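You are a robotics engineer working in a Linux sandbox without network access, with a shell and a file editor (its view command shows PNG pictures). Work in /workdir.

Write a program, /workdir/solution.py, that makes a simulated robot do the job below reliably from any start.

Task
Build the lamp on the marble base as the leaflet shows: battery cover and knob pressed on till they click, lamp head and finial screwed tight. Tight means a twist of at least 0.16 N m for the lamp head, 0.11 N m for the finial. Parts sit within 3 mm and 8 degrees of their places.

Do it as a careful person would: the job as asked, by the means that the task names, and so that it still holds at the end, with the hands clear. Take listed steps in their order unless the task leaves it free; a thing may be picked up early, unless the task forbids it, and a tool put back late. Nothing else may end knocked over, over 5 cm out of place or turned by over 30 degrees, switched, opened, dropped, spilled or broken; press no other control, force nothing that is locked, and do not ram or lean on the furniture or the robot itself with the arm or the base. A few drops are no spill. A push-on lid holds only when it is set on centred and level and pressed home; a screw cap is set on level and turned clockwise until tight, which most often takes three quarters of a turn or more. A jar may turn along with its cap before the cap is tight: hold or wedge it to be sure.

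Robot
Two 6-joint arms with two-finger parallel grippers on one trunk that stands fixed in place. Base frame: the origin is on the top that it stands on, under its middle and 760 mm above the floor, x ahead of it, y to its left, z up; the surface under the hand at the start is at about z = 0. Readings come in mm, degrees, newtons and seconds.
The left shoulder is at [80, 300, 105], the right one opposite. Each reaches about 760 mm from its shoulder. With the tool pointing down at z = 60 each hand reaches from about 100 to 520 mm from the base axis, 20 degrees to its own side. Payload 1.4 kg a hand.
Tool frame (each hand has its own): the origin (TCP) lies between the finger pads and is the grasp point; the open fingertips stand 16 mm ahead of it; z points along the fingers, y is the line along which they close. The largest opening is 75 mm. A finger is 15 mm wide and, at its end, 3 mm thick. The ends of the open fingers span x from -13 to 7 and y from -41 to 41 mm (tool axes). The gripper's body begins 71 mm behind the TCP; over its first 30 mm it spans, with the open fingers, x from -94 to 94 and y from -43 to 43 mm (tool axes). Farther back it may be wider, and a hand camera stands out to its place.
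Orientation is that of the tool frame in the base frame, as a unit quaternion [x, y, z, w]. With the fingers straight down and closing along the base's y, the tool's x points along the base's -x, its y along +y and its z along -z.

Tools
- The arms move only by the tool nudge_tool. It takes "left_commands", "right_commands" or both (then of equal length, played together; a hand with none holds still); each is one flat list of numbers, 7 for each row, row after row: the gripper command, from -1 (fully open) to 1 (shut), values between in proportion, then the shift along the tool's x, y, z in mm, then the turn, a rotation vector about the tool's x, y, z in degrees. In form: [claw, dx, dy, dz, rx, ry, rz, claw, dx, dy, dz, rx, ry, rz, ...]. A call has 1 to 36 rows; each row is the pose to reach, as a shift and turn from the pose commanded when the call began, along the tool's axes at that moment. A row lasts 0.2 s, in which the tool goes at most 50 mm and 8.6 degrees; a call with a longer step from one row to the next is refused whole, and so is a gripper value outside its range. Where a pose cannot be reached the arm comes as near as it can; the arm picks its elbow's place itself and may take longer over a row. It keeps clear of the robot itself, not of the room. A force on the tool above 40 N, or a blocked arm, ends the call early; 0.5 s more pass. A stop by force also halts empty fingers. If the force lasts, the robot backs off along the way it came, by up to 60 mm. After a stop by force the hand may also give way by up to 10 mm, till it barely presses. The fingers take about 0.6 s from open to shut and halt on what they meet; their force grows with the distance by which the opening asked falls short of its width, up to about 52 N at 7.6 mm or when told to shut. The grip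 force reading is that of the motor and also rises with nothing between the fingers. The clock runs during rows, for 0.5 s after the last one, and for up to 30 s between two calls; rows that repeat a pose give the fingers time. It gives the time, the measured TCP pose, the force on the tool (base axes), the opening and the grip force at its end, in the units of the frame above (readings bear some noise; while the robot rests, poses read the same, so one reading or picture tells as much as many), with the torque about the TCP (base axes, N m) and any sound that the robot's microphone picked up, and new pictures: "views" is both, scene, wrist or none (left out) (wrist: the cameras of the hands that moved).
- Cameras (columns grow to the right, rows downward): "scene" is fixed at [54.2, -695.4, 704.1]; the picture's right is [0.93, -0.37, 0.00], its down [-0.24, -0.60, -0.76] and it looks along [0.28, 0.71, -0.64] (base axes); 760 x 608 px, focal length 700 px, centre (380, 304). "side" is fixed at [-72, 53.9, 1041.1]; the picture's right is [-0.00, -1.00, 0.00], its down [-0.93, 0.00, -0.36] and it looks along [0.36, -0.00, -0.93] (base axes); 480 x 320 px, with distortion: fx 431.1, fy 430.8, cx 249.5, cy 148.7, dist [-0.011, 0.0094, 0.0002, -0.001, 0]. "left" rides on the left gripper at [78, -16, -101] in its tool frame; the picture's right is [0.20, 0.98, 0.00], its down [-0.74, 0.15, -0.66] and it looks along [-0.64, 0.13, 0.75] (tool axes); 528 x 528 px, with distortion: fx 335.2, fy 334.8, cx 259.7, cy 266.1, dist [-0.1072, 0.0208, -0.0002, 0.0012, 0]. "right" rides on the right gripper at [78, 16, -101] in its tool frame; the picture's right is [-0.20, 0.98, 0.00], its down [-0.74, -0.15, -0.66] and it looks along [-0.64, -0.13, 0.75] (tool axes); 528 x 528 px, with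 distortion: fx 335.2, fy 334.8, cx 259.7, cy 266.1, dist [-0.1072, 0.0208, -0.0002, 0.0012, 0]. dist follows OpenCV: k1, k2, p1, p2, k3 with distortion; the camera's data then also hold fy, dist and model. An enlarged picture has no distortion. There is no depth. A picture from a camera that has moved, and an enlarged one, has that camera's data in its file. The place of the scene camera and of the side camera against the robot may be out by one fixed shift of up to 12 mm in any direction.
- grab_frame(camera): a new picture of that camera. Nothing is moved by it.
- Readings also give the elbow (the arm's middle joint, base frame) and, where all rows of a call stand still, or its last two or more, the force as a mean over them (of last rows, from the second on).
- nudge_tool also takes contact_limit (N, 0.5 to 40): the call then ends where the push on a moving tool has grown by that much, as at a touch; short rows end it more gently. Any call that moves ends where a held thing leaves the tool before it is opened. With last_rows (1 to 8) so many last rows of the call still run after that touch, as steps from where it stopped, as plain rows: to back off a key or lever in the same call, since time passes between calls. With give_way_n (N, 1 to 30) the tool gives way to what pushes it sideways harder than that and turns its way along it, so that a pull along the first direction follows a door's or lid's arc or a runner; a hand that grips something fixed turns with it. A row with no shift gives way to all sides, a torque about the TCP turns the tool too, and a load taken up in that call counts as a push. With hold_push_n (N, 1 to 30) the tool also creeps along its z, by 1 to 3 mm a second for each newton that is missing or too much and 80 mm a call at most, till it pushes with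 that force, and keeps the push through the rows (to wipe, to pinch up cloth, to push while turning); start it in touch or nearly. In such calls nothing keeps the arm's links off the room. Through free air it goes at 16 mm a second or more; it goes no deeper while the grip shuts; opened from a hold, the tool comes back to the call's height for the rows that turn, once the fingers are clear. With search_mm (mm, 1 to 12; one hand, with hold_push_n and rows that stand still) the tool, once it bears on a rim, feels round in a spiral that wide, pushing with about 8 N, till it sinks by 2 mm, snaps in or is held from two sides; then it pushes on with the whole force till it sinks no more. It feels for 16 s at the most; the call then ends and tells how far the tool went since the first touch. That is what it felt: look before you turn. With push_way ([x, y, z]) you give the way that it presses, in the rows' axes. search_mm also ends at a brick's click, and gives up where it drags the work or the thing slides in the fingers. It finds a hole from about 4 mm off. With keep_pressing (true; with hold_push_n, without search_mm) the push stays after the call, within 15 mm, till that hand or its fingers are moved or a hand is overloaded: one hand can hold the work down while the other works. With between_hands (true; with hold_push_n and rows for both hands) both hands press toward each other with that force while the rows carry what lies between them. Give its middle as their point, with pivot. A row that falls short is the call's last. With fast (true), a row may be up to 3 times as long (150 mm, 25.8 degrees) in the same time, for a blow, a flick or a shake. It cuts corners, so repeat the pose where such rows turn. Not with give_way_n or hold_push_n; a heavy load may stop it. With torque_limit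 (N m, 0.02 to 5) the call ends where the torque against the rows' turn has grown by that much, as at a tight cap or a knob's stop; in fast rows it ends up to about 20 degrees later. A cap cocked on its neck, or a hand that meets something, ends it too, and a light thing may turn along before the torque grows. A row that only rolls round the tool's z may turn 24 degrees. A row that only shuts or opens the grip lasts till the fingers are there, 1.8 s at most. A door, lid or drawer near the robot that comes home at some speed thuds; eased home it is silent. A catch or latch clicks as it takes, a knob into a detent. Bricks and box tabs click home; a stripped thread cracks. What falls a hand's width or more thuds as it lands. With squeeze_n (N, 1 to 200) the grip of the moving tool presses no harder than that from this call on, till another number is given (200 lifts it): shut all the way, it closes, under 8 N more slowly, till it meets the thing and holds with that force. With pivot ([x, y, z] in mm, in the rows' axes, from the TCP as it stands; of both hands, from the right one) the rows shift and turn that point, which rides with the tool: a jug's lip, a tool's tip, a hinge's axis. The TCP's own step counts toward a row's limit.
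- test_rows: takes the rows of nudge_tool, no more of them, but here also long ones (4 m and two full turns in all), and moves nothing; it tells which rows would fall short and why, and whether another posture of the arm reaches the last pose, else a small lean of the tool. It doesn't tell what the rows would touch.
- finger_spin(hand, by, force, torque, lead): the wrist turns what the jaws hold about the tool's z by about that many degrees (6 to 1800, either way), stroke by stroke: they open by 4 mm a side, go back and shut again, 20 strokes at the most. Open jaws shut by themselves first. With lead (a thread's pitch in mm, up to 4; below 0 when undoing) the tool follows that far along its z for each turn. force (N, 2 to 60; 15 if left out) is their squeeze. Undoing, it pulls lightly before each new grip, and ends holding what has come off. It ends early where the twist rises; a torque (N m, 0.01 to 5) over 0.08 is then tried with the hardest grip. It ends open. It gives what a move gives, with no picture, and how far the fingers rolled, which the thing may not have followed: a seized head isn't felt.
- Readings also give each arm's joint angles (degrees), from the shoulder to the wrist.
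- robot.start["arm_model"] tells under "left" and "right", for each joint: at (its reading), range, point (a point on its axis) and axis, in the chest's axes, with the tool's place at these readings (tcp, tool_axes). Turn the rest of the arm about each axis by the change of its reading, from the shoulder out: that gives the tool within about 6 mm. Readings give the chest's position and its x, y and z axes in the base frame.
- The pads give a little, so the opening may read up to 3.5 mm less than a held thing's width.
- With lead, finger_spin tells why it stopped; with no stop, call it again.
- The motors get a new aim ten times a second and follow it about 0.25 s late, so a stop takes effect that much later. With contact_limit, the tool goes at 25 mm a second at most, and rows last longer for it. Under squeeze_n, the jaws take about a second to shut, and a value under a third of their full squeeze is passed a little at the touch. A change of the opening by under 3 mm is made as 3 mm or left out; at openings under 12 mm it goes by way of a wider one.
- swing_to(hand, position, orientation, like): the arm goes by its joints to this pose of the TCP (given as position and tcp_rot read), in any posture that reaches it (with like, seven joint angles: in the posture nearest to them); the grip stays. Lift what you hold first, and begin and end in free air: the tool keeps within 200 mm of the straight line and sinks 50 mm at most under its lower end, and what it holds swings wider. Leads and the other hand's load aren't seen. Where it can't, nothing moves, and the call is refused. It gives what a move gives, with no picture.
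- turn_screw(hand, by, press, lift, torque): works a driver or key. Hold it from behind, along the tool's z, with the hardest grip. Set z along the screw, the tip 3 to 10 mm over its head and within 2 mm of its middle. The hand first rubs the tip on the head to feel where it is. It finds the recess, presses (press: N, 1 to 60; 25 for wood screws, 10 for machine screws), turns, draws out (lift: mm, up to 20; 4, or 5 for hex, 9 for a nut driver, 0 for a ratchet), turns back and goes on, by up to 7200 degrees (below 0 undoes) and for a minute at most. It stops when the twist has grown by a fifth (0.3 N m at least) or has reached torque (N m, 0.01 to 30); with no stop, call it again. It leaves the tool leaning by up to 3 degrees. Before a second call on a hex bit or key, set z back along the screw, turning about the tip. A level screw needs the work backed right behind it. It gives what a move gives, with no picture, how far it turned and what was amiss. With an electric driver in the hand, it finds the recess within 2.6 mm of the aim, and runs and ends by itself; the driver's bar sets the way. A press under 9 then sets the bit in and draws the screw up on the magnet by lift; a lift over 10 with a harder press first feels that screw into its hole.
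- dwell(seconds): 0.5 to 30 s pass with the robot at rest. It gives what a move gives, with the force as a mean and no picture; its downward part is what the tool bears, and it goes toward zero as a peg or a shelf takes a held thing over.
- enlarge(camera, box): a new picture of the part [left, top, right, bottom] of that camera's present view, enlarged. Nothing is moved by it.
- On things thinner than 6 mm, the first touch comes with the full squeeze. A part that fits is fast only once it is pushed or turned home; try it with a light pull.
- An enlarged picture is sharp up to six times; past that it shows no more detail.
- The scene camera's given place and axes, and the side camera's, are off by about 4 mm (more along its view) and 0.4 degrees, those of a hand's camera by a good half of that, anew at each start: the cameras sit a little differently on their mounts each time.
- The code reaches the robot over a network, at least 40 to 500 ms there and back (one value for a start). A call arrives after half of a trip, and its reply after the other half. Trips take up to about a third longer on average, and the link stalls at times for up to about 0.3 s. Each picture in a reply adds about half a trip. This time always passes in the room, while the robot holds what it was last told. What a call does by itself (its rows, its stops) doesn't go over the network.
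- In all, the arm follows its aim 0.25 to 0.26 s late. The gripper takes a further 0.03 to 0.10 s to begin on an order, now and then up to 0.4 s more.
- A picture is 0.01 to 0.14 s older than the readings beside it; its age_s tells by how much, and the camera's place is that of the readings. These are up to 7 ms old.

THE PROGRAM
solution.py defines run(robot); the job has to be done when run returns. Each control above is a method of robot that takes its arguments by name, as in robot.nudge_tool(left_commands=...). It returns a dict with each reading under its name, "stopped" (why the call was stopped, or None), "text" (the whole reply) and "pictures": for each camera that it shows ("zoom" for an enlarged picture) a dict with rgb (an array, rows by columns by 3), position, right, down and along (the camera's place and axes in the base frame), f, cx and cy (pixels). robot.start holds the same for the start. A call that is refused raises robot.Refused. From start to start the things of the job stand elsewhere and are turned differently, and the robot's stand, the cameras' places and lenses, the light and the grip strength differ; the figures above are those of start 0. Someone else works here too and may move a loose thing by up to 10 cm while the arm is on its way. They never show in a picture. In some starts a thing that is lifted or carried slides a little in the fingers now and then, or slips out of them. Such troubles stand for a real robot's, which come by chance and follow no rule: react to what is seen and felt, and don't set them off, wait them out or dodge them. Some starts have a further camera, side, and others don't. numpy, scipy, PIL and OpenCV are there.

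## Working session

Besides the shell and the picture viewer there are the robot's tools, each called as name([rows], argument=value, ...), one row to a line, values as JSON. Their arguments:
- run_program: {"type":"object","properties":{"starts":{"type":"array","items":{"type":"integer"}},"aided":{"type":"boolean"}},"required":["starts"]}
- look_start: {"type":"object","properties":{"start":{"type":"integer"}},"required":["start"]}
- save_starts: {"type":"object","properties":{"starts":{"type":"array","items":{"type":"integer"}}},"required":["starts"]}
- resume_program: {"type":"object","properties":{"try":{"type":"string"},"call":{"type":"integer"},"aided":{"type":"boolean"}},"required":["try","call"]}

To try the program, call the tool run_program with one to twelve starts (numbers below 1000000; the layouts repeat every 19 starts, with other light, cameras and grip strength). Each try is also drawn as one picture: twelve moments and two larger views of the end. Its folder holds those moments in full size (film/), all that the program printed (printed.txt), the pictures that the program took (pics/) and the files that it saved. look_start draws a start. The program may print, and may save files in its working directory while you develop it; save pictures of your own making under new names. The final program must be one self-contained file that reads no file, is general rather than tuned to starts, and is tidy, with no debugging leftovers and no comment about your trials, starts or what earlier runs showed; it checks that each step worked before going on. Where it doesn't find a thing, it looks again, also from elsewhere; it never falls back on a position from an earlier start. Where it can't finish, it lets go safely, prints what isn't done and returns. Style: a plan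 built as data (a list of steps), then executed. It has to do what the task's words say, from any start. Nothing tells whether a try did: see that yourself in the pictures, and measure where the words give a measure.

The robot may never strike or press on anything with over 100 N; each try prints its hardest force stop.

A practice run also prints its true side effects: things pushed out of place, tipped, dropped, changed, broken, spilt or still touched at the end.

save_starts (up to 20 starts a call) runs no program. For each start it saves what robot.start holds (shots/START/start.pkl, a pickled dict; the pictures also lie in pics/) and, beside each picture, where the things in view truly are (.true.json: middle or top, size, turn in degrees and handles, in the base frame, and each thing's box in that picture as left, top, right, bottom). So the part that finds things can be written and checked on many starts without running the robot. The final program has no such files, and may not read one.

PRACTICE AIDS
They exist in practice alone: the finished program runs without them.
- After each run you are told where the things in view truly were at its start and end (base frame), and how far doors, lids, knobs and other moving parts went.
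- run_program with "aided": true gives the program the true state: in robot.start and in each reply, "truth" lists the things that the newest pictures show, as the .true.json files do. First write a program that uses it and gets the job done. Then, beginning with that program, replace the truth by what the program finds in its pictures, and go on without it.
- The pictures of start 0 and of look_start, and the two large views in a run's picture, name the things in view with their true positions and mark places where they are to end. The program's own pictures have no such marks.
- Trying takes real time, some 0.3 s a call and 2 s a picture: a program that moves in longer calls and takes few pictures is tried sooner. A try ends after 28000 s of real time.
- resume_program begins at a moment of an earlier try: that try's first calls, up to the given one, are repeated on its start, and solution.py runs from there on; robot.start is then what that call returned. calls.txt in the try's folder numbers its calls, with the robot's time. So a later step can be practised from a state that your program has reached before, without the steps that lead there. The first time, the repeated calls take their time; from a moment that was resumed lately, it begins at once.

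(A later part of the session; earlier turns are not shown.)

run_program(starts=[158,161,162,165,166,167,170,173,175,176,182,187])

```text
start 158: the program ran to its end; ended at 2196 s after 868 calls; force stops 0; side effects: none; picture: runs/028_start158/film.png
truly, at the start (base frame, mm): column foot middle [322.0, -214.0, 11.0], turned -92.0 degrees; clear block middle [357.0, -300.0, 18.0], turned 50.0 degrees; spacer ring middle [271.0, -244.0, 10.0], turned -106.0 degrees; amber block middle [504.0, -128.0, 17.0], turned -20.0 degrees; spacer ring middle [391.0, -162.0, 10.0], turned 77.0 degrees; green block middle [490.0, -280.0, 15.0], turned 104.0 degrees; spacer ring middle [348.0, -370.0, 5.0], turned -55.0 degrees; red bead middle [505.0, -337.0, 9.0], turned 119.0 degrees; battery pack middle [289.0, 302.0, 16.0], turned 9.0 degrees; diffuser tube middle [235.0, 171.0, 26.0], turned -84.0 degrees; lampshade middle [420.0, 278.0, 49.0], turned -87.0 degrees; battery cover middle [295.0, 218.0, 13.0], turned -177.0 degrees; dimmer knob middle [244.0, 331.0, 14.0], turned -83.0 degrees; lamp head middle [480.0, -211.0, 19.0], turned 17.0 degrees; finial middle [239.0, 390.0, 12.0], turned -28.0 degrees; lamp parts tray middle [346.0, 253.0, 6.0], turned -84.0 degrees
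truly, at the end (base frame, mm): column foot middle [402.0, 23.0, 38.0], turned -56.0 degrees; clear block middle [402.0, 22.0, 57.0], turned 141.0 degrees; spacer ring middle [403.0, 23.0, 109.0], turned -114.0 degrees; amber block middle [402.0, 22.0, 92.0], turned 10.0 degrees; spacer ring middle [402.0, 22.0, 75.0], turned 99.0 degrees; green block middle [402.0, 23.0, 124.0], turned 140.0 degrees; spacer ring middle [402.0, 22.0, 139.0], turned -5.0 degrees; red bead middle [402.0, 22.0, 153.0], turned -100.0 degrees; battery pack middle [408.0, -29.0, 31.0], turned -84.0 degrees; diffuser tube middle [402.0, 23.0, 199.0], turned -154.0 degrees; lampshade middle [403.0, 24.0, 194.0], turned -88.0 degrees; battery cover middle [408.0, -29.0, 40.0], turned -84.0 degrees; dimmer knob middle [397.0, 74.0, 41.0], turned 28.0 degrees; lamp head middle [402.0, 23.0, 203.0], turned 173.0 degrees; finial middle [402.0, 23.0, 249.0], turned 13.0 degrees; lamp parts tray middle [346.0, 253.0, 6.0], turned -84.0 degrees
truly, parts that move: kettle lid turns from 0 (shut) to 82 (open) degrees: -0 at the start, -0 to -0 on the way, -0 at the end
The lamp is built.

start 161: the program ran to its end; ended at 2354 s after 865 calls; force stops 0; side effects: none; picture: runs/028_start161/film.png
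truly, at the start (base frame, mm): column foot middle [252.0, -282.0, 6.0], turned 85.0 degrees; clear block middle [419.0, -190.0, 18.0], turned -103.0 degrees; spacer ring middle [337.0, -38.0, 10.0], turned 6.0 degrees; amber block middle [362.0, -108.0, 17.0], turned -162.0 degrees; spacer ring middle [228.0, -46.0, 10.0], turned -44.0 degrees; green block middle [298.0, -134.0, 15.0], turned 159.0 degrees; spacer ring middle [431.0, -45.0, 10.0], turned 85.0 degrees; red bead middle [529.0, -193.0, 14.0], turned -2.0 degrees; battery pack middle [202.0, 489.0, 11.0], turned 151.0 degrees; diffuser tube middle [255.0, 369.0, 26.0], turned -117.0 degrees; lampshade middle [396.0, 360.0, 49.0], turned -83.0 degrees; battery cover middle [226.0, 253.0, 13.0], turned 116.0 degrees; dimmer knob middle [194.0, 411.0, 14.0], turned -83.0 degrees; lamp head middle [444.0, -96.0, 19.0], turned 125.0 degrees; finial middle [150.0, 480.0, 12.0], turned 89.0 degrees; lamp parts tray middle [322.0, 351.0, 6.0], turned -83.0 degrees
truly, at the end (base frame, mm): column foot middle [380.0, 122.0, 38.0], turned -162.0 degrees; clear block middle [380.0, 122.0, 57.0], turned -38.0 degrees; spacer ring middle [381.0, 123.0, 109.0], turned 29.0 degrees; amber block middle [381.0, 123.0, 92.0], turned -129.0 degrees; spacer ring middle [380.0, 123.0, 75.0], turned -82.0 degrees; green block middle [380.0, 122.0, 124.0], turned -175.0 degrees; spacer ring middle [381.0, 123.0, 139.0], turned 62.0 degrees; red bead middle [381.0, 122.0, 153.0], turned 35.0 degrees; battery pack middle [387.0, 71.0, 31.0], turned 96.0 degrees; diffuser tube middle [381.0, 123.0, 199.0], turned 127.0 degrees; lampshade middle [380.0, 123.0, 194.0], turned -89.0 degrees; battery cover middle [387.0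, 71.0, 40.0], turned 97.0 degrees; dimmer knob middle [374.0, 174.0, 41.0], turned -14.0 degrees; lamp head middle [380.0, 122.0, 203.0], turned 178.0 degrees; finial middle [380.0, 122.0, 249.0], turned -111.0 degrees; lamp parts tray middle [322.0, 351.0, 6.0], turned -83.0 degrees
The lamp is built.

start 162: the program ran to its end; ended at 1952 s after 863 calls; force stops 0; side effects: none; picture: runs/028_start162/film.png
truly, at the start (base frame, mm): column foot middle [244.0, -289.0, 11.0], turned -160.0 degrees; clear block middle [335.0, -356.0, 18.0], turned -60.0 degrees; spacer ring middle [219.0, -420.0, 5.0], turned -126.0 degrees; amber block middle [471.0, -256.0, 17.0], turned 37.0 degrees; spacer ring middle [436.0, -322.0, 10.0], turned 170.0 degrees; green block middle [471.0, -417.0, 10.0], turned 40.0 degrees; spacer ring middle [284.0, -196.0, 10.0], turned -39.0 degrees; red bead middle [514.0, -351.0, 14.0], turned -72.0 degrees; battery pack middle [296.0, 242.0, 16.0], turned 6.0 degrees; diffuser tube middle [279.0, 338.0, 21.0], turned -120.0 degrees; lampshade middle [425.0, 194.0, 49.0], turned -87.0 degrees; battery cover middle [301.0, 135.0, 13.0], turned 1.0 degrees; dimmer knob middle [236.0, 124.0, 14.0], turned -141.0 degrees; lamp head middle [351.0, -262.0, 19.0], turned -86.0 degrees; finial middle [205.0, 172.0, 17.0], turned -28.0 degrees; lamp parts tray middle [373.0, -274.0, 6.0], turned -88.0 degrees
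truly, at the end (base frame, mm): column foot middle [394.0, -40.0, 38.0], turned -85.0 degrees; clear block middle [394.0, -39.0, 57.0], turned 2.0 degrees; amber block middle [394.0, -40.0, 92.0], turned 1.0 degrees; spacer ring middle [394.0, -40.0, 109.0], turned -161.0 degrees; green block middle [394.0, -39.0, 124.0], turned 136.0 degrees; spacer ring middle [394.0, -39.0, 75.0], turned -69.0 degrees; battery pack middle [396.0, -91.0, 31.0], turned 92.0 degrees; diffuser tube middle [394.0, -39.0, 199.0], turned 144.0 degrees; lampshade middle [394.0, -38.0, 194.0], turned -94.0 degrees; battery cover middle [396.0, -91.0, 40.0], turned -88.0 degrees; dimmer knob middle [393.0, 13.0, 41.0], turned -51.0 degrees; lamp head middle [394.0, -39.0, 203.0], turned 174.0 degrees; finial middle [394.0, -39.0, 249.0], turned 125.0 degrees; lamp parts tray middle [373.0, -274.0, 6.0], turned -88.0 degrees; kettle lid middle [495.0, 446.0, 215.0], turned to -0.0 degrees (shut 0.0, open 82.0); lamp parts tray middle [350.0, 190.0, 6.0], turned -87.0 degrees
truly, parts that move: kettle lid turns from 0 (shut) to 82 (open) degrees: -0 at the start, -0 to -0 on the way, -0 at the end
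The lamp is built.

start 165: the program ran to its end; ended at 2212 s after 845 calls; force stops 0; side effects: none; picture: runs/028_start165/film.png
truly, at the start (base frame, mm): column foot middle [271.0, -336.0, 11.0], turned -84.0 degrees; clear block middle [412.0, -322.0, 18.0], turned -29.0 degrees; spacer ring middle [259.0, -402.0, 10.0], turned -122.0 degrees; amber block middle [482.0, -241.0, 17.0], turned -84.0 degrees; spacer ring middle [393.0, -475.0, 5.0], turned 165.0 degrees; green block middle [489.0, -315.0, 15.0], turned 18.0 degrees; spacer ring middle [324.0, -365.0, 10.0], turned 71.0 degrees; red bead middle [400.0, -407.0, 14.0], turned 8.0 degrees; battery pack middle [274.0, 192.0, 16.0], turned 9.0 degrees; diffuser tube middle [220.0, 61.0, 26.0], turned -84.0 degrees; lampshade middle [406.0, 150.0, 49.0], turned -84.0 degrees; battery cover middle [287.0, 64.0, 13.0], turned -22.0 degrees; dimmer knob middle [205.0, 205.0, 14.0], turned -84.0 degrees; lamp head middle [497.0, -456.0, 17.0], turned 3.0 degrees; finial middle [206.0, 145.0, 17.0], turned -53.0 degrees; lamp parts tray middle [380.0, -325.0, 6.0], turned -84.0 degrees
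truly, at the end (base frame, mm): column foot middle [386.0, -88.0, 38.0], turned -4.0 degrees; clear block middle [385.0, -88.0, 57.0], turned 5.0 degrees; spacer ring middle [386.0, -88.0, 109.0], turned -115.0 degrees; amber block middle [385.0, -88.0, 92.0], turned -85.0 degrees; spacer ring middle [386.0, -89.0, 139.0], turned -114.0 degrees; green block middle [386.0, -88.0, 124.0], turned 50.0 degrees; spacer ring middle [385.0, -88.0, 75.0], turned 122.0 degrees; red bead middle [385.0, -89.0, 153.0], turned 58.0 degrees; battery pack middle [391.0, -140.0, 31.0], turned 96.0 degrees; diffuser tube middle [385.0, -88.0, 199.0], turned -110.0 degrees; lampshade middle [386.0, -89.0, 194.0], turned -95.0 degrees; battery cover middle [391.0, -140.0, 40.0], turned -84.0 degrees; dimmer knob middle [380.0, -36.0, 41.0], turned 13.0 degrees; lamp head middle [386.0, -88.0, 203.0], turned -162.0 degrees; finial middle [386.0, -88.0, 249.0], turned 133.0 degrees; kettle lid middle [450.0, 402.0, 215.0], turned to -0.0 degrees (shut 0.0, open 82.0)
truly, parts that move: kettle lid turns from 0 (shut) to 82 (open) degrees: -0 at the start, -0 to -0 on the way, -0 at the end
battery pack: the right arm stopped in row 8 (right hand): the held thing left the tool
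The lamp is built.

start 166: the program ran to its end; ended at 2247 s after 959 calls; force stops 0; side effects: none; picture: runs/028_start166/film.png
truly, at the start (base frame, mm): column foot middle [305.0, -286.0, 11.0], turned -84.0 degrees; clear block middle [385.0, -281.0, 18.0], turned -60.0 degrees; spacer ring middle [294.0, -236.0, 10.0], turned -9.0 degrees; amber block middle [494.0, -201.0, 17.0], turned 73.0 degrees; spacer ring middle [423.0, -424.0, 5.0], turned -100.0 degrees; green block middle [360.0, -214.0, 15.0], turned 8.0 degrees; spacer ring middle [283.0, -437.0, 5.0], turned -115.0 degrees; red bead middle [562.0, -407.0, 9.0], turned 167.0 degrees; battery pack middle [279.0, 253.0, 16.0], turned -18.0 degrees; diffuser tube middle [239.0, 95.0, 26.0], turned -71.0 degrees; lampshade middle [432.0, 227.0, 49.0], turned 2.0 degrees; battery cover middle [291.0, 156.0, 13.0], turned -5.0 degrees; dimmer knob middle [226.0, 279.0, 14.0], turned -149.0 degrees; lamp head middle [518.0, -286.0, 19.0], turned 153.0 degrees; finial middle [216.0, 217.0, 17.0], turned -29.0 degrees; lamp parts tray middle [414.0, -274.0, 6.0], turned -84.0 degrees
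truly, at the end (base frame, mm): column foot middle [419.0, -38.0, 38.0], turned -18.0 degrees; clear block middle [418.0, -38.0, 57.0], turned -40.0 degrees; spacer ring middle [419.0, -38.0, 109.0], turned 41.0 degrees; amber block middle [419.0, -37.0, 92.0], turned 50.0 degrees; spacer ring middle [419.0, -38.0, 139.0], turned -21.0 degrees; green block middle [419.0, -38.0, 124.0], turned 4.0 degrees; spacer ring middle [419.0, -38.0, 75.0], turned -36.0 degrees; red bead middle [419.0, -38.0, 153.0], turned -114.0 degrees; battery pack middle [424.0, -89.0, 31.0], turned -85.0 degrees; diffuser tube middle [418.0, -37.0, 199.0], turned -112.0 degrees; lampshade middle [419.0, -38.0, 194.0], turned -103.0 degrees; battery cover middle [424.0, -89.0, 40.0], turned -84.0 degrees; dimmer knob middle [413.0, 14.0, 41.0], turned 172.0 degrees; lamp head middle [419.0, -37.0, 203.0], turned 141.0 degrees; finial middle [419.0, -37.0, 249.0], turned 77.0 degrees; kettle lid middle [480.0, 453.0, 215.0], turned to -0.0 degrees (shut 0.0, open 82.0)
truly, parts that move: kettle lid turns from 0 (shut) to 82 (open) degrees: -0 at the start, -0 to -0 on the way, -0 at the end
finial: the right arm stopped in row 4 (right hand): the held thing left the tool
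The lamp is built.

start 167: the program ran to its end; ended at 2193 s after 982 calls; force stops 0; side effects: none; picture: runs/028_start167/film.png
truly, at the start (base frame, mm): column foot middle [254.0, -397.0, 6.0], turned -170.0 degrees; clear block middle [243.0, -164.0, 18.0], turned -57.0 degrees; spacer ring middle [257.0, -267.0, 10.0], turned -37.0 degrees; amber block middle [490.0, -389.0, 12.0], turned 59.0 degrees; spacer ring middle [392.0, -389.0, 5.0], turned 73.0 degrees; green block middle [326.0, -185.0, 15.0], turned 168.0 degrees; spacer ring middle [469.0, -152.0, 10.0], turned 114.0 degrees; red bead middle [370.0, -251.0, 14.0], turned 147.0 degrees; battery pack middle [291.0, 248.0, 16.0], turned 8.0 degrees; diffuser tube middle [246.0, 141.0, 26.0], turned -44.0 degrees; lampshade middle [429.0, 232.0, 49.0], turned -88.0 degrees; battery cover middle [304.0, 175.0, 13.0], turned 0.0 degrees; dimmer knob middle [299.0, 378.0, 9.0], turned 36.0 degrees; lamp head middle [445.0, -246.0, 19.0], turned -11.0 degrees; finial middle [213.0, 236.0, 17.0], turned -123.0 degrees; lamp parts tray middle [373.0, -241.0, 6.0], turned -88.0 degrees
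truly, at the end (base frame, mm): column foot middle [393.0, -4.0, 38.0], turned -60.0 degrees; clear block middle [393.0, -5.0, 57.0], turned 1.0 degrees; spacer ring middle [394.0, -5.0, 109.0], turned -50.0 degrees; amber block middle [393.0, -5.0, 92.0], turned 137.0 degrees; spacer ring middle [393.0, -4.0, 139.0], turned 105.0 degrees; green block middle [393.0, -4.0, 124.0], turned -179.0 degrees; spacer ring middle [394.0, -5.0, 75.0], turned 151.0 degrees; red bead middle [394.0, -4.0, 153.0], turned 180.0 degrees; battery pack middle [395.0, -57.0, 31.0], turned 92.0 degrees; diffuser tube middle [394.0, -4.0, 199.0], turned -1.0 degrees; lampshade middle [393.0, -4.0, 194.0], turned -96.0 degrees; battery cover middle [395.0, -57.0, 40.0], turned 91.0 degrees; dimmer knob middle [391.0, 47.0, 41.0], turned 40.0 degrees; lamp head middle [393.0, -5.0, 203.0], turned 155.0 degrees; finial middle [393.0, -5.0, 249.0], turned -5.0 degrees; lamp parts tray middle [354.0, 229.0, 6.0], turned -88.0 degrees
truly, parts that move: kettle lid turns from 0 (shut) to 82 (open) degrees: -0 at the start, -0 to -0 on the way, -0 at the end
The lamp is built.

start 170: the program ran to its end; ended at 1979 s after 837 calls; force stops 0; side effects: none; picture: runs/028_start170/film.png
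truly, at the start (base frame, mm): column foot middle [194.0, -181.0, 11.0], turned 118.0 degrees; clear block middle [297.0, -300.0, 18.0], turned 88.0 degrees; spacer ring middle [456.0, -230.0, 10.0], turned -63.0 degrees; amber block middle [450.0, -156.0, 17.0], turned -127.0 degrees; spacer ring middle [250.0, -367.0, 5.0], turned 124.0 degrees; green block middle [271.0, -163.0, 15.0], turned -48.0 degrees; spacer ring middle [376.0, -225.0, 10.0], turned 174.0 degrees; red bead middle [340.0, -380.0, 9.0], turned -74.0 degrees; battery pack middle [296.0, 207.0, 16.0], turned 127.0 degrees; diffuser tube middle [218.0, 186.0, 26.0], turned -96.0 degrees; lampshade middle [419.0, 235.0, 49.0], turned -96.0 degrees; battery cover middle [248.0, 316.0, 13.0], turned 157.0 degrees; dimmer knob middle [239.0, 241.0, 14.0], turned 120.0 degrees; lamp head middle [437.0, -290.0, 19.0], turned -104.0 degrees; finial middle [247.0, 399.0, 12.0], turned -56.0 degrees; lamp parts tray middle [345.0, 243.0, 6.0], turned -96.0 degrees
truly, at the end (base frame, mm): column foot middle [382.0, 4.0, 38.0], turned -175.0 degrees; clear block middle [381.0, 4.0, 57.0], turned -138.0 degrees; spacer ring middle [382.0, 4.0, 109.0], turned 63.0 degrees; amber block middle [382.0, 4.0, 92.0], turned -97.0 degrees; spacer ring middle [382.0, 4.0, 139.0], turned -112.0 degrees; green block middle [381.0, 4.0, 124.0], turned -53.0 degrees; spacer ring middle [382.0, 4.0, 75.0], turned -165.0 degrees; red bead middle [382.0, 4.0, 153.0], turned 37.0 degrees; diffuser tube middle [380.0, 4.0, 199.0], turned -166.0 degrees; lampshade middle [381.0, 4.0, 194.0], turned -100.0 degrees; battery cover middle [375.0, -48.0, 40.0], turned 83.0 degrees; lamp head middle [381.0, 4.0, 203.0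], turned -177.0 degrees; finial middle [381.0, 4.0, 249.0], turned 17.0 degrees; lamp parts tray middle [325.0, -226.0, 6.0], turned -97.0 degrees; lamp parts tray middle [345.0, 243.0, 6.0], turned -96.0 degrees; kettle lid middle [549.0, 469.0, 215.0], turned to -0.0 degrees (shut 0.0, open 82.0)
truly, parts that move: kettle lid turns from 0 (shut) to 82 (open) degrees: -0 at the start, -0 to -0 on the way, -0 at the end
The lamp is built.

start 173: the program ran to its end; ended at 1987 s after 874 calls; force stops 0; side effects: none; picture: runs/028_start173/film.png
truly, at the start (base frame, mm): column foot middle [233.0, -160.0, 11.0], turned -169.0 degrees; clear block middle [316.0, -256.0, 18.0], turned -35.0 degrees; spacer ring middle [497.0, -228.0, 10.0], turned 134.0 degrees; amber block middle [464.0, -100.0, 17.0], turned -89.0 degrees; spacer ring middle [385.0, -308.0, 5.0], turned -91.0 degrees; green block middle [239.0, -227.0, 15.0], turned 174.0 degrees; spacer ring middle [216.0, -311.0, 5.0], turned 58.0 degrees; red bead middle [293.0, -105.0, 14.0], turned -119.0 degrees; battery pack middle [159.0, 442.0, 10.0], turned 117.0 degrees; diffuser tube middle [229.0, 225.0, 26.0], turned -86.0 degrees; lampshade middle [419.0, 309.0, 49.0], turned -86.0 degrees; battery cover middle [296.0, 248.0, 13.0], turned 2.0 degrees; dimmer knob middle [229.0, 279.0, 14.0], turned -170.0 degrees; lamp head middle [443.0, -181.0, 19.0], turned 8.0 degrees; finial middle [246.0, 331.0, 17.0], turned 112.0 degrees; lamp parts tray middle [344.0, 303.0, 6.0], turned -86.0 degrees
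truly, at the end (base frame, mm): column foot middle [391.0, 71.0, 38.0], turned -107.0 degrees; clear block middle [391.0, 71.0, 57.0], turned 90.0 degrees; spacer ring middle [391.0, 72.0, 109.0], turned -179.0 degrees; amber block middle [391.0, 71.0, 92.0], turned -41.0 degrees; spacer ring middle [391.0, 71.0, 75.0], turned 33.0 degrees; green block middle [391.0, 71.0, 124.0], turned -177.0 degrees; spacer ring middle [391.0, 71.0, 139.0], turned -165.0 degrees; red bead middle [390.0, 71.0, 153.0], turned -116.0 degrees; battery pack middle [394.0, 19.0, 31.0], turned 94.0 degrees; diffuser tube middle [390.0, 71.0, 199.0], turned -176.0 degrees; lampshade middle [390.0, 71.0, 194.0], turned -92.0 degrees; battery cover middle [394.0, 19.0, 40.0], turned 94.0 degrees; dimmer knob middle [387.0, 123.0, 41.0], turned -165.0 degrees; lamp head middle [391.0, 71.0, 203.0], turned 164.0 degrees; finial middle [391.0, 71.0, 249.0], turned -25.0 degrees; lamp parts tray middle [344.0, 303.0, 6.0], turned -86.0 degrees
The lamp is built.

start 175: the program ran to its end; ended at 2253 s after 963 calls; force stops 0; side effects: none; picture: runs/028_start175/film.png
truly, at the start (base frame, mm): column foot middle [297.0, -290.0, 11.0], turned -7.0 degrees; clear block middle [325.0, -376.0, 18.0], turned 107.0 degrees; spacer ring middle [246.0, -238.0, 10.0], turned -20.0 degrees; amber block middle [441.0, -216.0, 17.0], turned -102.0 degrees; spacer ring middle [371.0, -446.0, 5.0], turned 153.0 degrees; green block middle [308.0, -227.0, 15.0], turned 49.0 degrees; spacer ring middle [191.0, -437.0, 5.0], turned 29.0 degrees; red bead middle [454.0, -445.0, 9.0], turned 103.0 degrees; battery pack middle [275.0, 215.0, 16.0], turned 6.0 degrees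; diffuser tube middle [194.0, 129.0, 26.0], turned 176.0 degrees; lampshade middle [404.0, 166.0, 49.0], turned -87.0 degrees; battery cover middle [284.0, 125.0, 13.0], turned -43.0 degrees; dimmer knob middle [224.0, 327.0, 9.0], turned 139.0 degrees; lamp head middle [415.0, -290.0, 19.0], turned 159.0 degrees; finial middle [207.0, 178.0, 17.0], turned -10.0 degrees; lamp parts tray middle [360.0, -293.0, 6.0], turned -90.0 degrees
truly, at the end (base frame, mm): column foot middle [390.0, -59.0, 38.0], turned 8.0 degrees; clear block middle [390.0, -58.0, 57.0], turned 180.0 degrees; spacer ring middle [390.0, -58.0, 139.0], turned -65.0 degrees; amber block middle [390.0, -59.0, 92.0], turned -136.0 degrees; spacer ring middle [389.0, -58.0, 109.0], turned -147.0 degrees; green block middle [390.0, -58.0, 124.0], turned 46.0 degrees; spacer ring middle [390.0, -58.0, 75.0], turned 164.0 degrees; red bead middle [390.0, -58.0, 153.0], turned 132.0 degrees; battery pack middle [390.0, -110.0, 31.0], turned 91.0 degrees; diffuser tube middle [389.0, -58.0, 199.0], turned 144.0 degrees; lampshade middle [389.0, -58.0, 194.0], turned -94.0 degrees; battery cover middle [390.0, -110.0, 40.0], turned -90.0 degrees; dimmer knob middle [390.0, -6.0, 41.0], turned 49.0 degrees; lamp head middle [390.0, -58.0, 203.0], turned -163.0 degrees; finial middle [390.0, -58.0, 249.0], turned -176.0 degrees; kettle lid middle [506.0, 422.0, 215.0], turned to -0.0 degrees (shut 0.0, open 82.0)
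truly, parts that move: kettle lid turns from 0 (shut) to 82 (open) degrees: -0 at the start, -0 to -0 on the way, -0 at the end
first ring: the right arm stopped in row 8 (right hand): the held thing left the tool
third ring: the third ring is not where it was
The lamp is built.

start 176: the program ran to its end; ended at 2118 s after 1054 calls; force stops 0; side effects: lamp finial is still touched; picture: runs/028_start176/film.png
truly, at the start (base frame, mm): column foot middle [256.0, -265.0, 11.0], turned 39.0 degrees; clear block middle [341.0, -421.0, 13.0], turned 157.0 degrees; spacer ring middle [314.0, -233.0, 10.0], turned -147.0 degrees; amber block middle [486.0, -188.0, 17.0], turned -86.0 degrees; spacer ring middle [367.0, -203.0, 10.0], turned -56.0 degrees; green block middle [425.0, -217.0, 15.0], turned -102.0 degrees; spacer ring middle [242.0, -206.0, 10.0], turned 24.0 degrees; red bead middle [471.0, -359.0, 15.0], turned 171.0 degrees; battery pack middle [253.0, 245.0, 16.0], turned -145.0 degrees; diffuser tube middle [223.0, 112.0, 26.0], turned -86.0 degrees; lampshade middle [412.0, 195.0, 49.0], turned -86.0 degrees; battery cover middle [289.0, 135.0, 13.0], turned 2.0 degrees; dimmer knob middle [292.0, 340.0, 9.0], turned -18.0 degrees; lamp head middle [476.0, -293.0, 19.0], turned -150.0 degrees; finial middle [187.0, 250.0, 17.0], turned -86.0 degrees; lamp parts tray middle [381.0, -268.0, 6.0], turned -86.0 degrees
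truly, at the end (base frame, mm): column foot middle [395.0, -33.0, 38.0], turned 118.0 degrees; clear block middle [394.0, -33.0, 57.0], turned -87.0 degrees; spacer ring middle [394.0, -32.0, 109.0], turned -128.0 degrees; amber block middle [395.0, -32.0, 92.0], turned -86.0 degrees; spacer ring middle [395.0, -32.0, 75.0], turned -37.0 degrees; green block middle [395.0, -32.0, 124.0], turned -87.0 degrees; spacer ring middle [394.0, -32.0, 139.0], turned 88.0 degrees; red bead middle [394.0, -33.0, 153.0], turned -66.0 degrees; battery pack middle [398.0, -84.0, 31.0], turned -86.0 degrees; diffuser tube middle [394.0, -32.0, 199.0], turned -111.0 degrees; lampshade middle [395.0, -32.0, 194.0], turned -85.0 degrees; battery cover middle [398.0, -84.0, 40.0], turned -86.0 degrees; dimmer knob middle [390.0, 20.0, 41.0], turned -54.0 degrees; lamp head middle [394.0, -32.0, 203.0], turned 129.0 degrees; finial middle [279.0, 259.0, 282.0], turned 43.0 degrees; kettle lid middle [469.0, 456.0, 215.0], turned to -0.0 degrees (shut 0.0, open 82.0)
truly, parts that move: kettle lid turns from 0 (shut) to 82 (open) degrees: -0 at the start, -0 to -0 on the way, -0 at the end
lamp head: the lamp head is not where it was
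finial: the right arm stopped in row 7 (right hand): the held thing left the tool
finial: the finial does not go on
finial: the finial does not go on
finial: the left arm does not reach [204. 216.  63.]
finial: the left arm does not reach [204. 216.  63.]
finial: the left arm does not reach [204. 216.  63.]
Giving up: the finial could not be fitted. Not fitted: finial.

start 182: the program ran to its end; ended at 2108 s after 899 calls; force stops 0; side effects: none; picture: runs/028_start182/film.png
truly, at the start (base frame, mm): column foot middle [399.0, -139.0, 11.0], turned 178.0 degrees; clear block middle [303.0, -365.0, 13.0], turned 150.0 degrees; spacer ring middle [504.0, -132.0, 10.0], turned -87.0 degrees; amber block middle [485.0, -352.0, 12.0], turned -104.0 degrees; spacer ring middle [501.0, -217.0, 10.0], turned 5.0 degrees; green block middle [442.0, -223.0, 15.0], turned -89.0 degrees; spacer ring middle [241.0, -256.0, 10.0], turned -27.0 degrees; red bead middle [327.0, -153.0, 14.0], turned -9.0 degrees; battery pack middle [301.0, 296.0, 16.0], turned 9.0 degrees; diffuser tube middle [246.0, 165.0, 26.0], turned -84.0 degrees; lampshade middle [433.0, 255.0, 49.0], turned -84.0 degrees; battery cover middle [316.0, 233.0, 13.0], turned 102.0 degrees; dimmer knob middle [198.0, 385.0, 9.0], turned 6.0 degrees; lamp head middle [347.0, -254.0, 19.0], turned 28.0 degrees; finial middle [255.0, 282.0, 17.0], turned 45.0 degrees; lamp parts tray middle [358.0, 247.0, 6.0], turned -84.0 degrees
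truly, at the end (base frame, mm): column foot middle [418.0, 27.0, 38.0], turned -161.0 degrees; clear block middle [418.0, 27.0, 57.0], turned -176.0 degrees; spacer ring middle [418.0, 27.0, 75.0], turned -68.0 degrees; amber block middle [417.0, 28.0, 92.0], turned -87.0 degrees; spacer ring middle [418.0, 27.0, 109.0], turned 54.0 degrees; green block middle [418.0, 27.0, 124.0], turned -131.0 degrees; spacer ring middle [418.0, 27.0, 139.0], turned 126.0 degrees; red bead middle [418.0, 28.0, 153.0], turned -4.0 degrees; battery pack middle [422.0, -24.0, 31.0], turned 94.0 degrees; diffuser tube middle [419.0, 28.0, 199.0], turned -141.0 degrees; lampshade middle [418.0, 28.0, 194.0], turned -86.0 degrees; battery cover middle [422.0, -24.0, 40.0], turned 94.0 degrees; dimmer knob middle [414.0, 79.0, 41.0], turned 102.0 degrees; lamp head middle [418.0, 28.0, 203.0], turned -172.0 degrees; finial middle [418.0, 28.0, 249.0], turned -86.0 degrees; lamp parts tray middle [358.0, 247.0, 6.0], turned -84.0 degrees
truly, parts that move: kettle lid turns from 0 (shut) to 82 (open) degrees: -0 at the start, -0 to -0 on the way, -0 at the end
lampshade: the lampshade is not where it was
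The lamp is built.

start 187: the program ran to its end; ended at 2119 s after 876 calls; force stops 0; side effects: none; picture: runs/028_start187/film.png
truly, at the start (base frame, mm): column foot middle [232.0, -266.0, 11.0], turned -39.0 degrees; clear block middle [380.0, -277.0, 18.0], turned -178.0 degrees; spacer ring middle [416.0, -209.0, 10.0], turned -8.0 degrees; amber block middle [479.0, -310.0, 17.0], turned 165.0 degrees; spacer ring middle [293.0, -383.0, 5.0], turned 130.0 degrees; green block middle [355.0, -342.0, 15.0], turned -66.0 degrees; spacer ring middle [482.0, -173.0, 10.0], turned 30.0 degrees; red bead middle [376.0, -400.0, 9.0], turned 89.0 degrees; battery pack middle [289.0, 276.0, 16.0], turned 64.0 degrees; diffuser tube middle [201.0, 147.0, 26.0], turned 42.0 degrees; lampshade middle [414.0, 205.0, 49.0], turned -92.0 degrees; battery cover middle [283.0, 209.0, 13.0], turned 179.0 degrees; dimmer knob middle [212.0, 205.0, 14.0], turned -25.0 degrees; lamp head middle [361.0, -189.0, 19.0], turned 73.0 degrees; finial middle [267.0, 369.0, 12.0], turned -10.0 degrees; lamp parts tray middle [368.0, -248.0, 6.0], turned -89.0 degrees
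truly, at the end (base frame, mm): column foot middle [395.0, -13.0, 38.0], turned 96.0 degrees; clear block middle [394.0, -13.0, 57.0], turned -179.0 degrees; spacer ring middle [395.0, -13.0, 109.0], turned 35.0 degrees; amber block middle [394.0, -12.0, 92.0], turned -180.0 degrees; spacer ring middle [394.0, -12.0, 139.0], turned -111.0 degrees; green block middle [395.0, -13.0, 124.0], turned 45.0 degrees; spacer ring middle [395.0, -12.0, 75.0], turned 90.0 degrees; red bead middle [394.0, -13.0, 153.0], turned -169.0 degrees; battery pack middle [396.0, -65.0, 31.0], turned 90.0 degrees; diffuser tube middle [394.0, -12.0, 199.0], turned -9.0 degrees; lampshade middle [394.0, -13.0, 194.0], turned -90.0 degrees; battery cover middle [396.0, -65.0, 40.0], turned -89.0 degrees; lamp head middle [395.0, -13.0, 203.0], turned 170.0 degrees; finial middle [395.0, -13.0, 249.0], turned 64.0 degrees; lamp parts tray middle [368.0, -248.0, 6.0], turned -89.0 degrees; lamp parts tray middle [339.0, 208.0, 6.0], turned -92.0 degrees
lampshade: the left arm stopped in row 8 (left hand): the held thing left the tool
The lamp is built.
```

```bash
cd /workdir/dev; awk '/^STEP finial/{p=1} p' ../runs/028_start176/log.txt | grep -vE "tap |settle miss|send |follow short|cameras|lamp seen|picture|review|swing" | cut -c1-200 | head -100
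```

```text
STEP finial
  way -25.369796531398574 ('right', 47, np.float64(-16.9)) relay -26.908248621597814
    locate finial [-0.9   1.71  0.07] [-0.  0. -0.] support 0.58 0.14
    landed 24 -3.8
    locate finial [0.17 0.32 0.18] [-0.  0. -0.] support 0.48 0.44
   fingers right 1703.8 22.0 25.7 [192.36 251.17  28.22]  
   HALT right 1705.8 [191.72 251.56  67.86] F [-0.1, 0.3, -1.2] 0.2 stopped in row 7 (right hand): the held thing left the tool
TROUBLE the right arm stopped in row 7 (right hand): the held thing left the tool ['    self.halt(self.reply["stopped"].split(";")[0])', '  File "solution.py", line 741, in halt']
   fingers right 1709.1 0.2 0.1 [191.76 251.73  67.25]  
    weight finial 0.4
   fingers right 1710.3 30.2 0.0 [191.77 251.76  67.18]  
   fingers left 1713.3 31.0 0.1 [166.06 499.58 289.89]  
   fingers right 1716.5 30.2 0.0 [191.33 249.5  107.64]  
cover left [0.   0.   1.   1.75]
  found finial [207.25 217.09   5.56] 0 0 0.74
  way -16.927516293948717 ('left', 47, np.float64(-7.1)) relay -inf
    locate finial [-0.32  0.26  2.84] [ 0. -0.  0.] support 0.61 0.17
    landed 24 1.5
    locate finial [ 0.59 -1.31  1.03] [0. 0. 0.] support 0.5 0.3
   fingers left 1763.5 22.2 24.0 [201.9  213.57  30.23]  
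    inspect finial [1.01 0.17 0.03] [ 0.19  2.15 -0.2 ] held y -0.4 support 0.46
    watch [  2.63  -0.44  63.96  82.6   37.94 -46.79] [-109.44 -258.31   89.77] shows 31.48878211046753
    sight [-0.89  0.39 -0.32] [-0.1  -0.16  0.03] support [0.52 0.35] off [ -2.42  -1.1  264.44] lean 0.8 [247, 248]
    sight [-0.35  0.09  1.26] [0.15 0.42 0.05] support [0.4  0.54] off [ -0.89   0.34 250.25] lean 0.8 [249, 250]
    sight [-0.39 -0.05  0.12] [0.3  1.01 0.02] support [0.47 0.44] off [  0.55  -0.81 246.43] lean 1.0 [251, 252]
    AGAIN
    sight [ 0.12 -0.09  0.14] [-0.25 -0.19  0.03] support [0.46 0.54] off [ -0.13  -0.33 248.16] lean 0.6 [253, 254]
    sight [-0.32  0.2   1.02] [-0.1  -0.24  0.01] support [0.22 0.23] off [  2.65  -2.28 246.2 ] lean 2.1 [255, 256]
    AGAIN
    sight [ 0.51  0.02 -0.85] [-0.22 -0.55 -0.  ] support [0.29 0.26] off [  0.09   0.   248.43] lean 0.8 [257, 258]
    sight [-0.35 -0.62  0.93] [-0.05 -0.2  -0.01] support [0.16 0.24] off [  2.63  -3.7  246.18] lean 2.4 [259, 260]
    AGAIN
    sight [ 0.39  0.69 -0.29] [-0.38 -0.6  -0.02] support [0.29 0.26] off [ -0.48   1.13 248.46] lean 0.7 [261, 262]
    sight [ 0.01  0.02 -0.26] [-0.34 -0.71  0.01] support [0.25 0.3 ] off [ -0.3   -0.19 248.96] lean 1.5 [263, 264]
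    sight [-0.24 -0.26  0.86] [-0.09 -0.56  0.  ] support [0.25 0.21] off [  0.62  -0.81 246.77] lean 3.6 [265, 266]
    AGAIN
TROUBLE the finial does not go on ['    self.attempt(step)', '  File "solution.py", line 2153, in attempt']
   fingers left 1899.2 22.0 23.9 [402.13 -23.27 266.12]  
    weight finial 0.74
   fingers left 1915.1 36.0 0.1 [204.   214.42  28.47]  
cover left [0.   0.99 1.4  2.71]
  found finial [203.32 219.25  10.29] -1 16 0.71
  way -16.28380583658126 ('left', 47, np.float64(-6.5)) relay -inf
    locate finial [ 0.3   0.14 -0.06] [-0.  0. -0.] support 0.3 0.13
    landed 24 2.7
    locate finial [ 0.76 -0.89  0.72] [-0.  0. -0.] support 0.36 0.17
   fingers left 1959.5 22.0 25.1 [203.39 218.54  33.55]  
    inspect finial [0.43 0.32 0.37] [ 0.17  4.95 -0.2 ] held y -0.68 support 0.39
    watch [ -2.51  -5.04  75.55  77.73  29.94 -51.79] [-109.24 -271.6    62.78] shows 29.24852169770133
    sight [-1.66 -0.11  0.21] [0.47 1.49 0.  ] support [0.42 0.47] off [ -2.88  -1.69 263.89] lean 1.2 [274, 275]
    sight [ 0.15  0.29 -0.18] [0.02 0.46 0.  ] support [0.42 0.42] off [  0.09  -0.11 248.48] lean 0.2 [276, 277]
    sight [-0.85 -0.43  0.97] [ 0.42  1.5  -0.01] support [0.36 0.44] off [  0.45  -1.71 246.43] lean 0.9 [278, 279]
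    AGAIN
    sight [ 0.1   0.28 -0.61] [-0.09  0.54  0.01] support [0.4  0.45] off [ -0.23   0.39 247.  ] lean 0.9 [280, 281]
    sight [-0.52 -0.2   0.64] [ 0.16  0.82 -0.  ] support [0.36 0.49] off [  1.16  -1.87 246.39] lean 1.0 [282, 283]
    AGAIN
    sight [ 0.78  1.14 -0.36] [-0.1   0.34  0.01] support [0.42 0.49] off [  0.04   1.42 249.4 ] lean 0.8 [284, 285]
    sight [-0.25  0.01 -0.2 ] [0.06 0.42 0.02] support [0.43 0.42] off [ -1.12  -0.13 249.25] lean 1.3 [286, 287]
    sight [-0.01  0.21  0.97] [0.28 0.77 0.01] support [0.47 0.35] off [  1.13  -2.11 246.25] lean 1.0 [288, 289]
    AGAIN
    sight [ 0.16  0.32 -0.57] [0.02 0.1  0.01] support [0.46 0.42] off [ -0.17   0.58 249.08] lean 0.4 [290, 291]
    sight [-0.33  0.31  0.91] [0.3  0.97 0.01] support [0.4  0.35] off [  0.75  -1.89 246.39] lean 0.8 [292, 293]
    AGAIN
TROUBLE the finial does not go on ['    self.attempt(step)', '  File "solution.py", line 2153, in attempt']
   fingers left 2096.6 22.0 25.0 [400.21 -20.59 265.96]  
TROUBLE the left arm does not reach [204. 216.  63.] ['    self.rig.reach(arm, shifted(tool, 0.8 * HOVER * UP), tool)', '  File "solution.py", line 1205, in reach']
   fingers left 2100.2 22.0 24.6 [398.78 -19.08 274.62]  
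TROUBLE the left arm does not reach [204. 216.  63.] ['    self.rig.reach(arm, shifted(tool, 0.8 * HOVER * UP), tool)', '  File "solution.py", line 1205, in reach']
   fingers left 2103.5 22.0 25.0 [397.99 -18.24 279.19]  
TROUBLE the left arm does not reach [204. 216.  63.] ['    self.rig.reach(arm, shifted(tool, 0.8 * HOVER * UP), tool)', '  File "solution.py", line 1205, in reach']
   fingers left 2106.7 22.0 25.3 [398.1  -18.47 283.4 ]  
Traceback (most recent call last):
  File "solution.py", line 2261, in run
    builder.do(step)
    ~~~~~~~~~~^^^^^^
  File "solution.py", line 2230, in do
    raise Trouble(f"the {step.name} could not be fitted")
<run_path>.Trouble: the finial could not be fitted
```

```bash
cd /workdir/dev; cat mm.py; awk '/^STEP finial/{p=1} p' ../runs/028_start176/log.txt | grep -E "picture|locate|inspect" | head -22 | cut -c1-50; python3 mm.py 028_176 236 237 244 245 246 247 248 251 252 271 272 273
```

```text
# mm.py RUN n n RUN n ... : pictures of several runs
import sys,pickle,cv2,numpy as np,os
L=[];S=int(os.environ.get('S',330))
for a in sys.argv[1:]:
    if '_' in a:
        run='/workdir/runs/'+a.replace('_','_start');f=open(run+'/views.pkl','rb');D=[]
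        while True:
            try:D.append(pickle.load(f)['picture']['rgb'])
            except EOFError:break
        tag=a;continue
    k=int(a);p=f'{run}/v{k:03d}.jpg';im=cv2.imread(p) if os.path.exists(p) else cv2.imdecode(D[k],1)[...,::-1]
    im=cv2.resize(im,(S,S),interpolation=cv2.INTER_AREA);cv2.putText(im,f'{tag} {k}',(5,20),0,.5,(0,255,255),1);L.append(im)
c=min(len(L),3 if len(L) in(5,6,9) else 4);L+=[np.zeros_like(L[0])]*(-len(L)%c)
cv2.imwrite('/tmp/m.png',np.vstack([np.hstack(L[i:i+c]) for i in range(0,len(L),c)]))
  picture 237 right
  picture 238 right
    locate finial [-0.9   1.71  0.07] [-0.  0. -0.
  picture 239 right
    locate finial [0.17 0.32 0.18] [-0.  0. -0.] s
  picture 240 left
  picture 241 left
  picture 242 left
  picture 243 left
  picture 244 left
    locate finial [-0.32  0.26  2.84] [ 0. -0.  0.
  picture 245 left
    locate finial [ 0.59 -1.31  1.03] [0. 0. 0.] s
  picture 246 left
    inspect finial [1.01 0.17 0.03] [ 0.19  2.15 -
  picture 247 right
  picture 248 left
  picture 249 left
  picture 250 right
  picture 251 right
  picture 252 left
  picture 253 left
```

View /tmp/m.png

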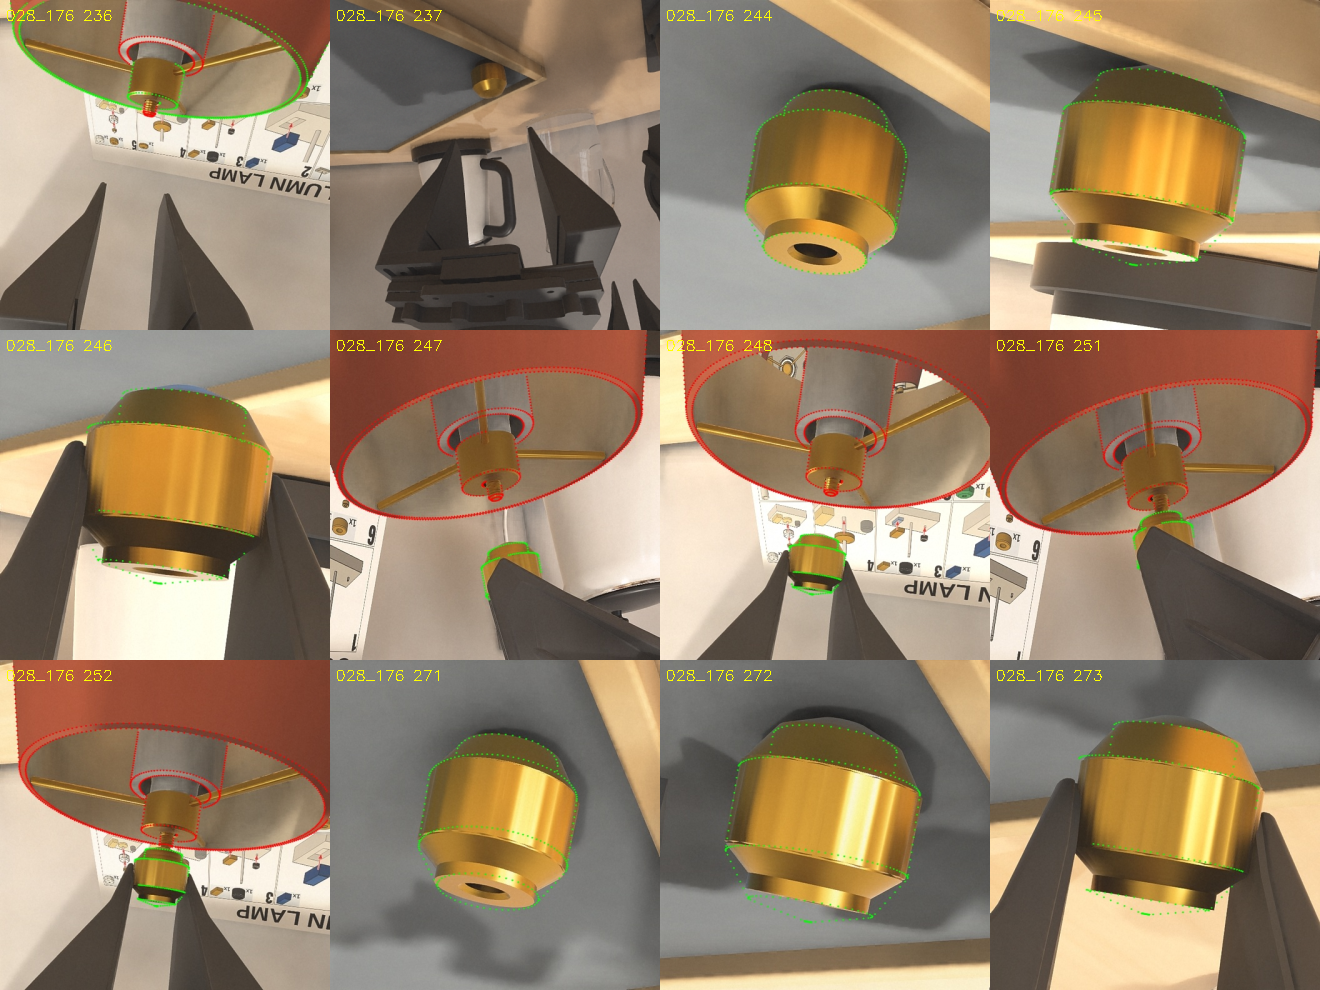

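```bash
cd /workdir/dev; cat res.py harness.py; for r in 176 166 175; do grep -B1 -E "locate dimmer|inspect dimmer" ../runs/028_start$r/log.txt | grep picture | awk -v r=$r 'BEGIN{printf "028_%s ",r}{printf "%s ",$2}'; done > /tmp/args; grep -B1 -E "locate finial" ../runs/028_start166/log.txt | grep picture | head -3 | awk 'BEGIN{printf "028_166 "}{printf "%s ",$2}' >> /tmp/args; S=300 python3 mm.py $(cat /tmp/args)
```

```text
def run(robot):
    b, ck = restore(robot)
    try:
        for k in range(ck['step'], LAST + 1):
            if k > ck['step']: snapshot(b, k)
            log('STEP', PLAN[k].name); b.do(PLAN[k])
        b.rig.rest()
    except Exception: log(traceback.format_exc()); print(traceback.format_exc()[-200:])
LAST = 14
import base64, zlib, traceback
class Spy:
    def __init__(s, r, start, n): s.r = r; s.start = start; s.Refused = r.Refused; s.n = n
    def __getattr__(s, name):
        def f(**k):
            s.n += 1; return getattr(s.r, name)(**k)
        return f
ARM_KEYS = 'q slack opening asked_opening command lag breakaway weight'.split()
def solid_of(n):
    return PARTS[n].solid if n in PARTS else {'base': BASE, 'mast': MAST, 'behind base': BEHIND_BASE}.get(n) or (ARM_FOOT if 'foot' in n else PAST_TRAY[n.split()[1]] if 'past' in n else TRAY)
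def snapshot(b, step, **more):
    rig = b.rig; n = rig.robot.n; start = rig.robot.start
    start = {**start, 'pictures': {c: {**p, 'rgb': np.zeros_like(p['rgb'])} for c, p in start['pictures'].items() if c in SIDES}}
    open(f'ck{n}.pkl', 'wb').write(zlib.compress(pickle.dumps(dict(start=start, errors=rig.errors, things={n: f for n, (_, f) in rig.things.items()}, step=step, calls=n, more=more, built=b.built, layout=b.layout,
                     arms={s: {**{k: getattr(a, k) for k in ARM_KEYS}, 'load': a.load and ([n for n in PARTS if PARTS[n].solid is a.load[0]][0], a.load[1])} for s, a in rig.arms.items()}))))
    log('CHECKPOINT', n, 'next step', step, list(more), 'wall', round(time.time() - T0), 'cpu', round(time.process_time()))
def restore(robot):
    if isinstance(CK, list):
        ck = min(CK, key=lambda c: np.abs(np.subtract(c['key'], robot.start['left_position'] + robot.start['right_position'])).sum())
        rig = Rig(Spy(robot, robot.start, 0))
    else:
        ck = CK; rig = Rig(Spy(robot, ck['start'], ck['calls']))
    s = Survey(rig); b = Builder(rig, s); rig.errors = s.errors = ck['errors']; b.layout = ck['layout']
    pickle.dump(rig.robot.start, open('start.pkl', 'wb'))
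    set_errors(s.chains, [], rig.errors)
    rig.things.update({n: (solid_of(n), f) for n, f in ck['things'].items()}); s.fence()
    if 'arms' in ck:
        b.built = ck['built']
        for side, a in rig.arms.items():
            for k in ARM_KEYS: setattr(a, k, ck['arms'][side][k])
            load = ck['arms'][side]['load']; a.load = load and (PARTS[load[0]].solid, load[1])
    else: s.raise_hands()
    return b, ck
T0 = time.time()
```

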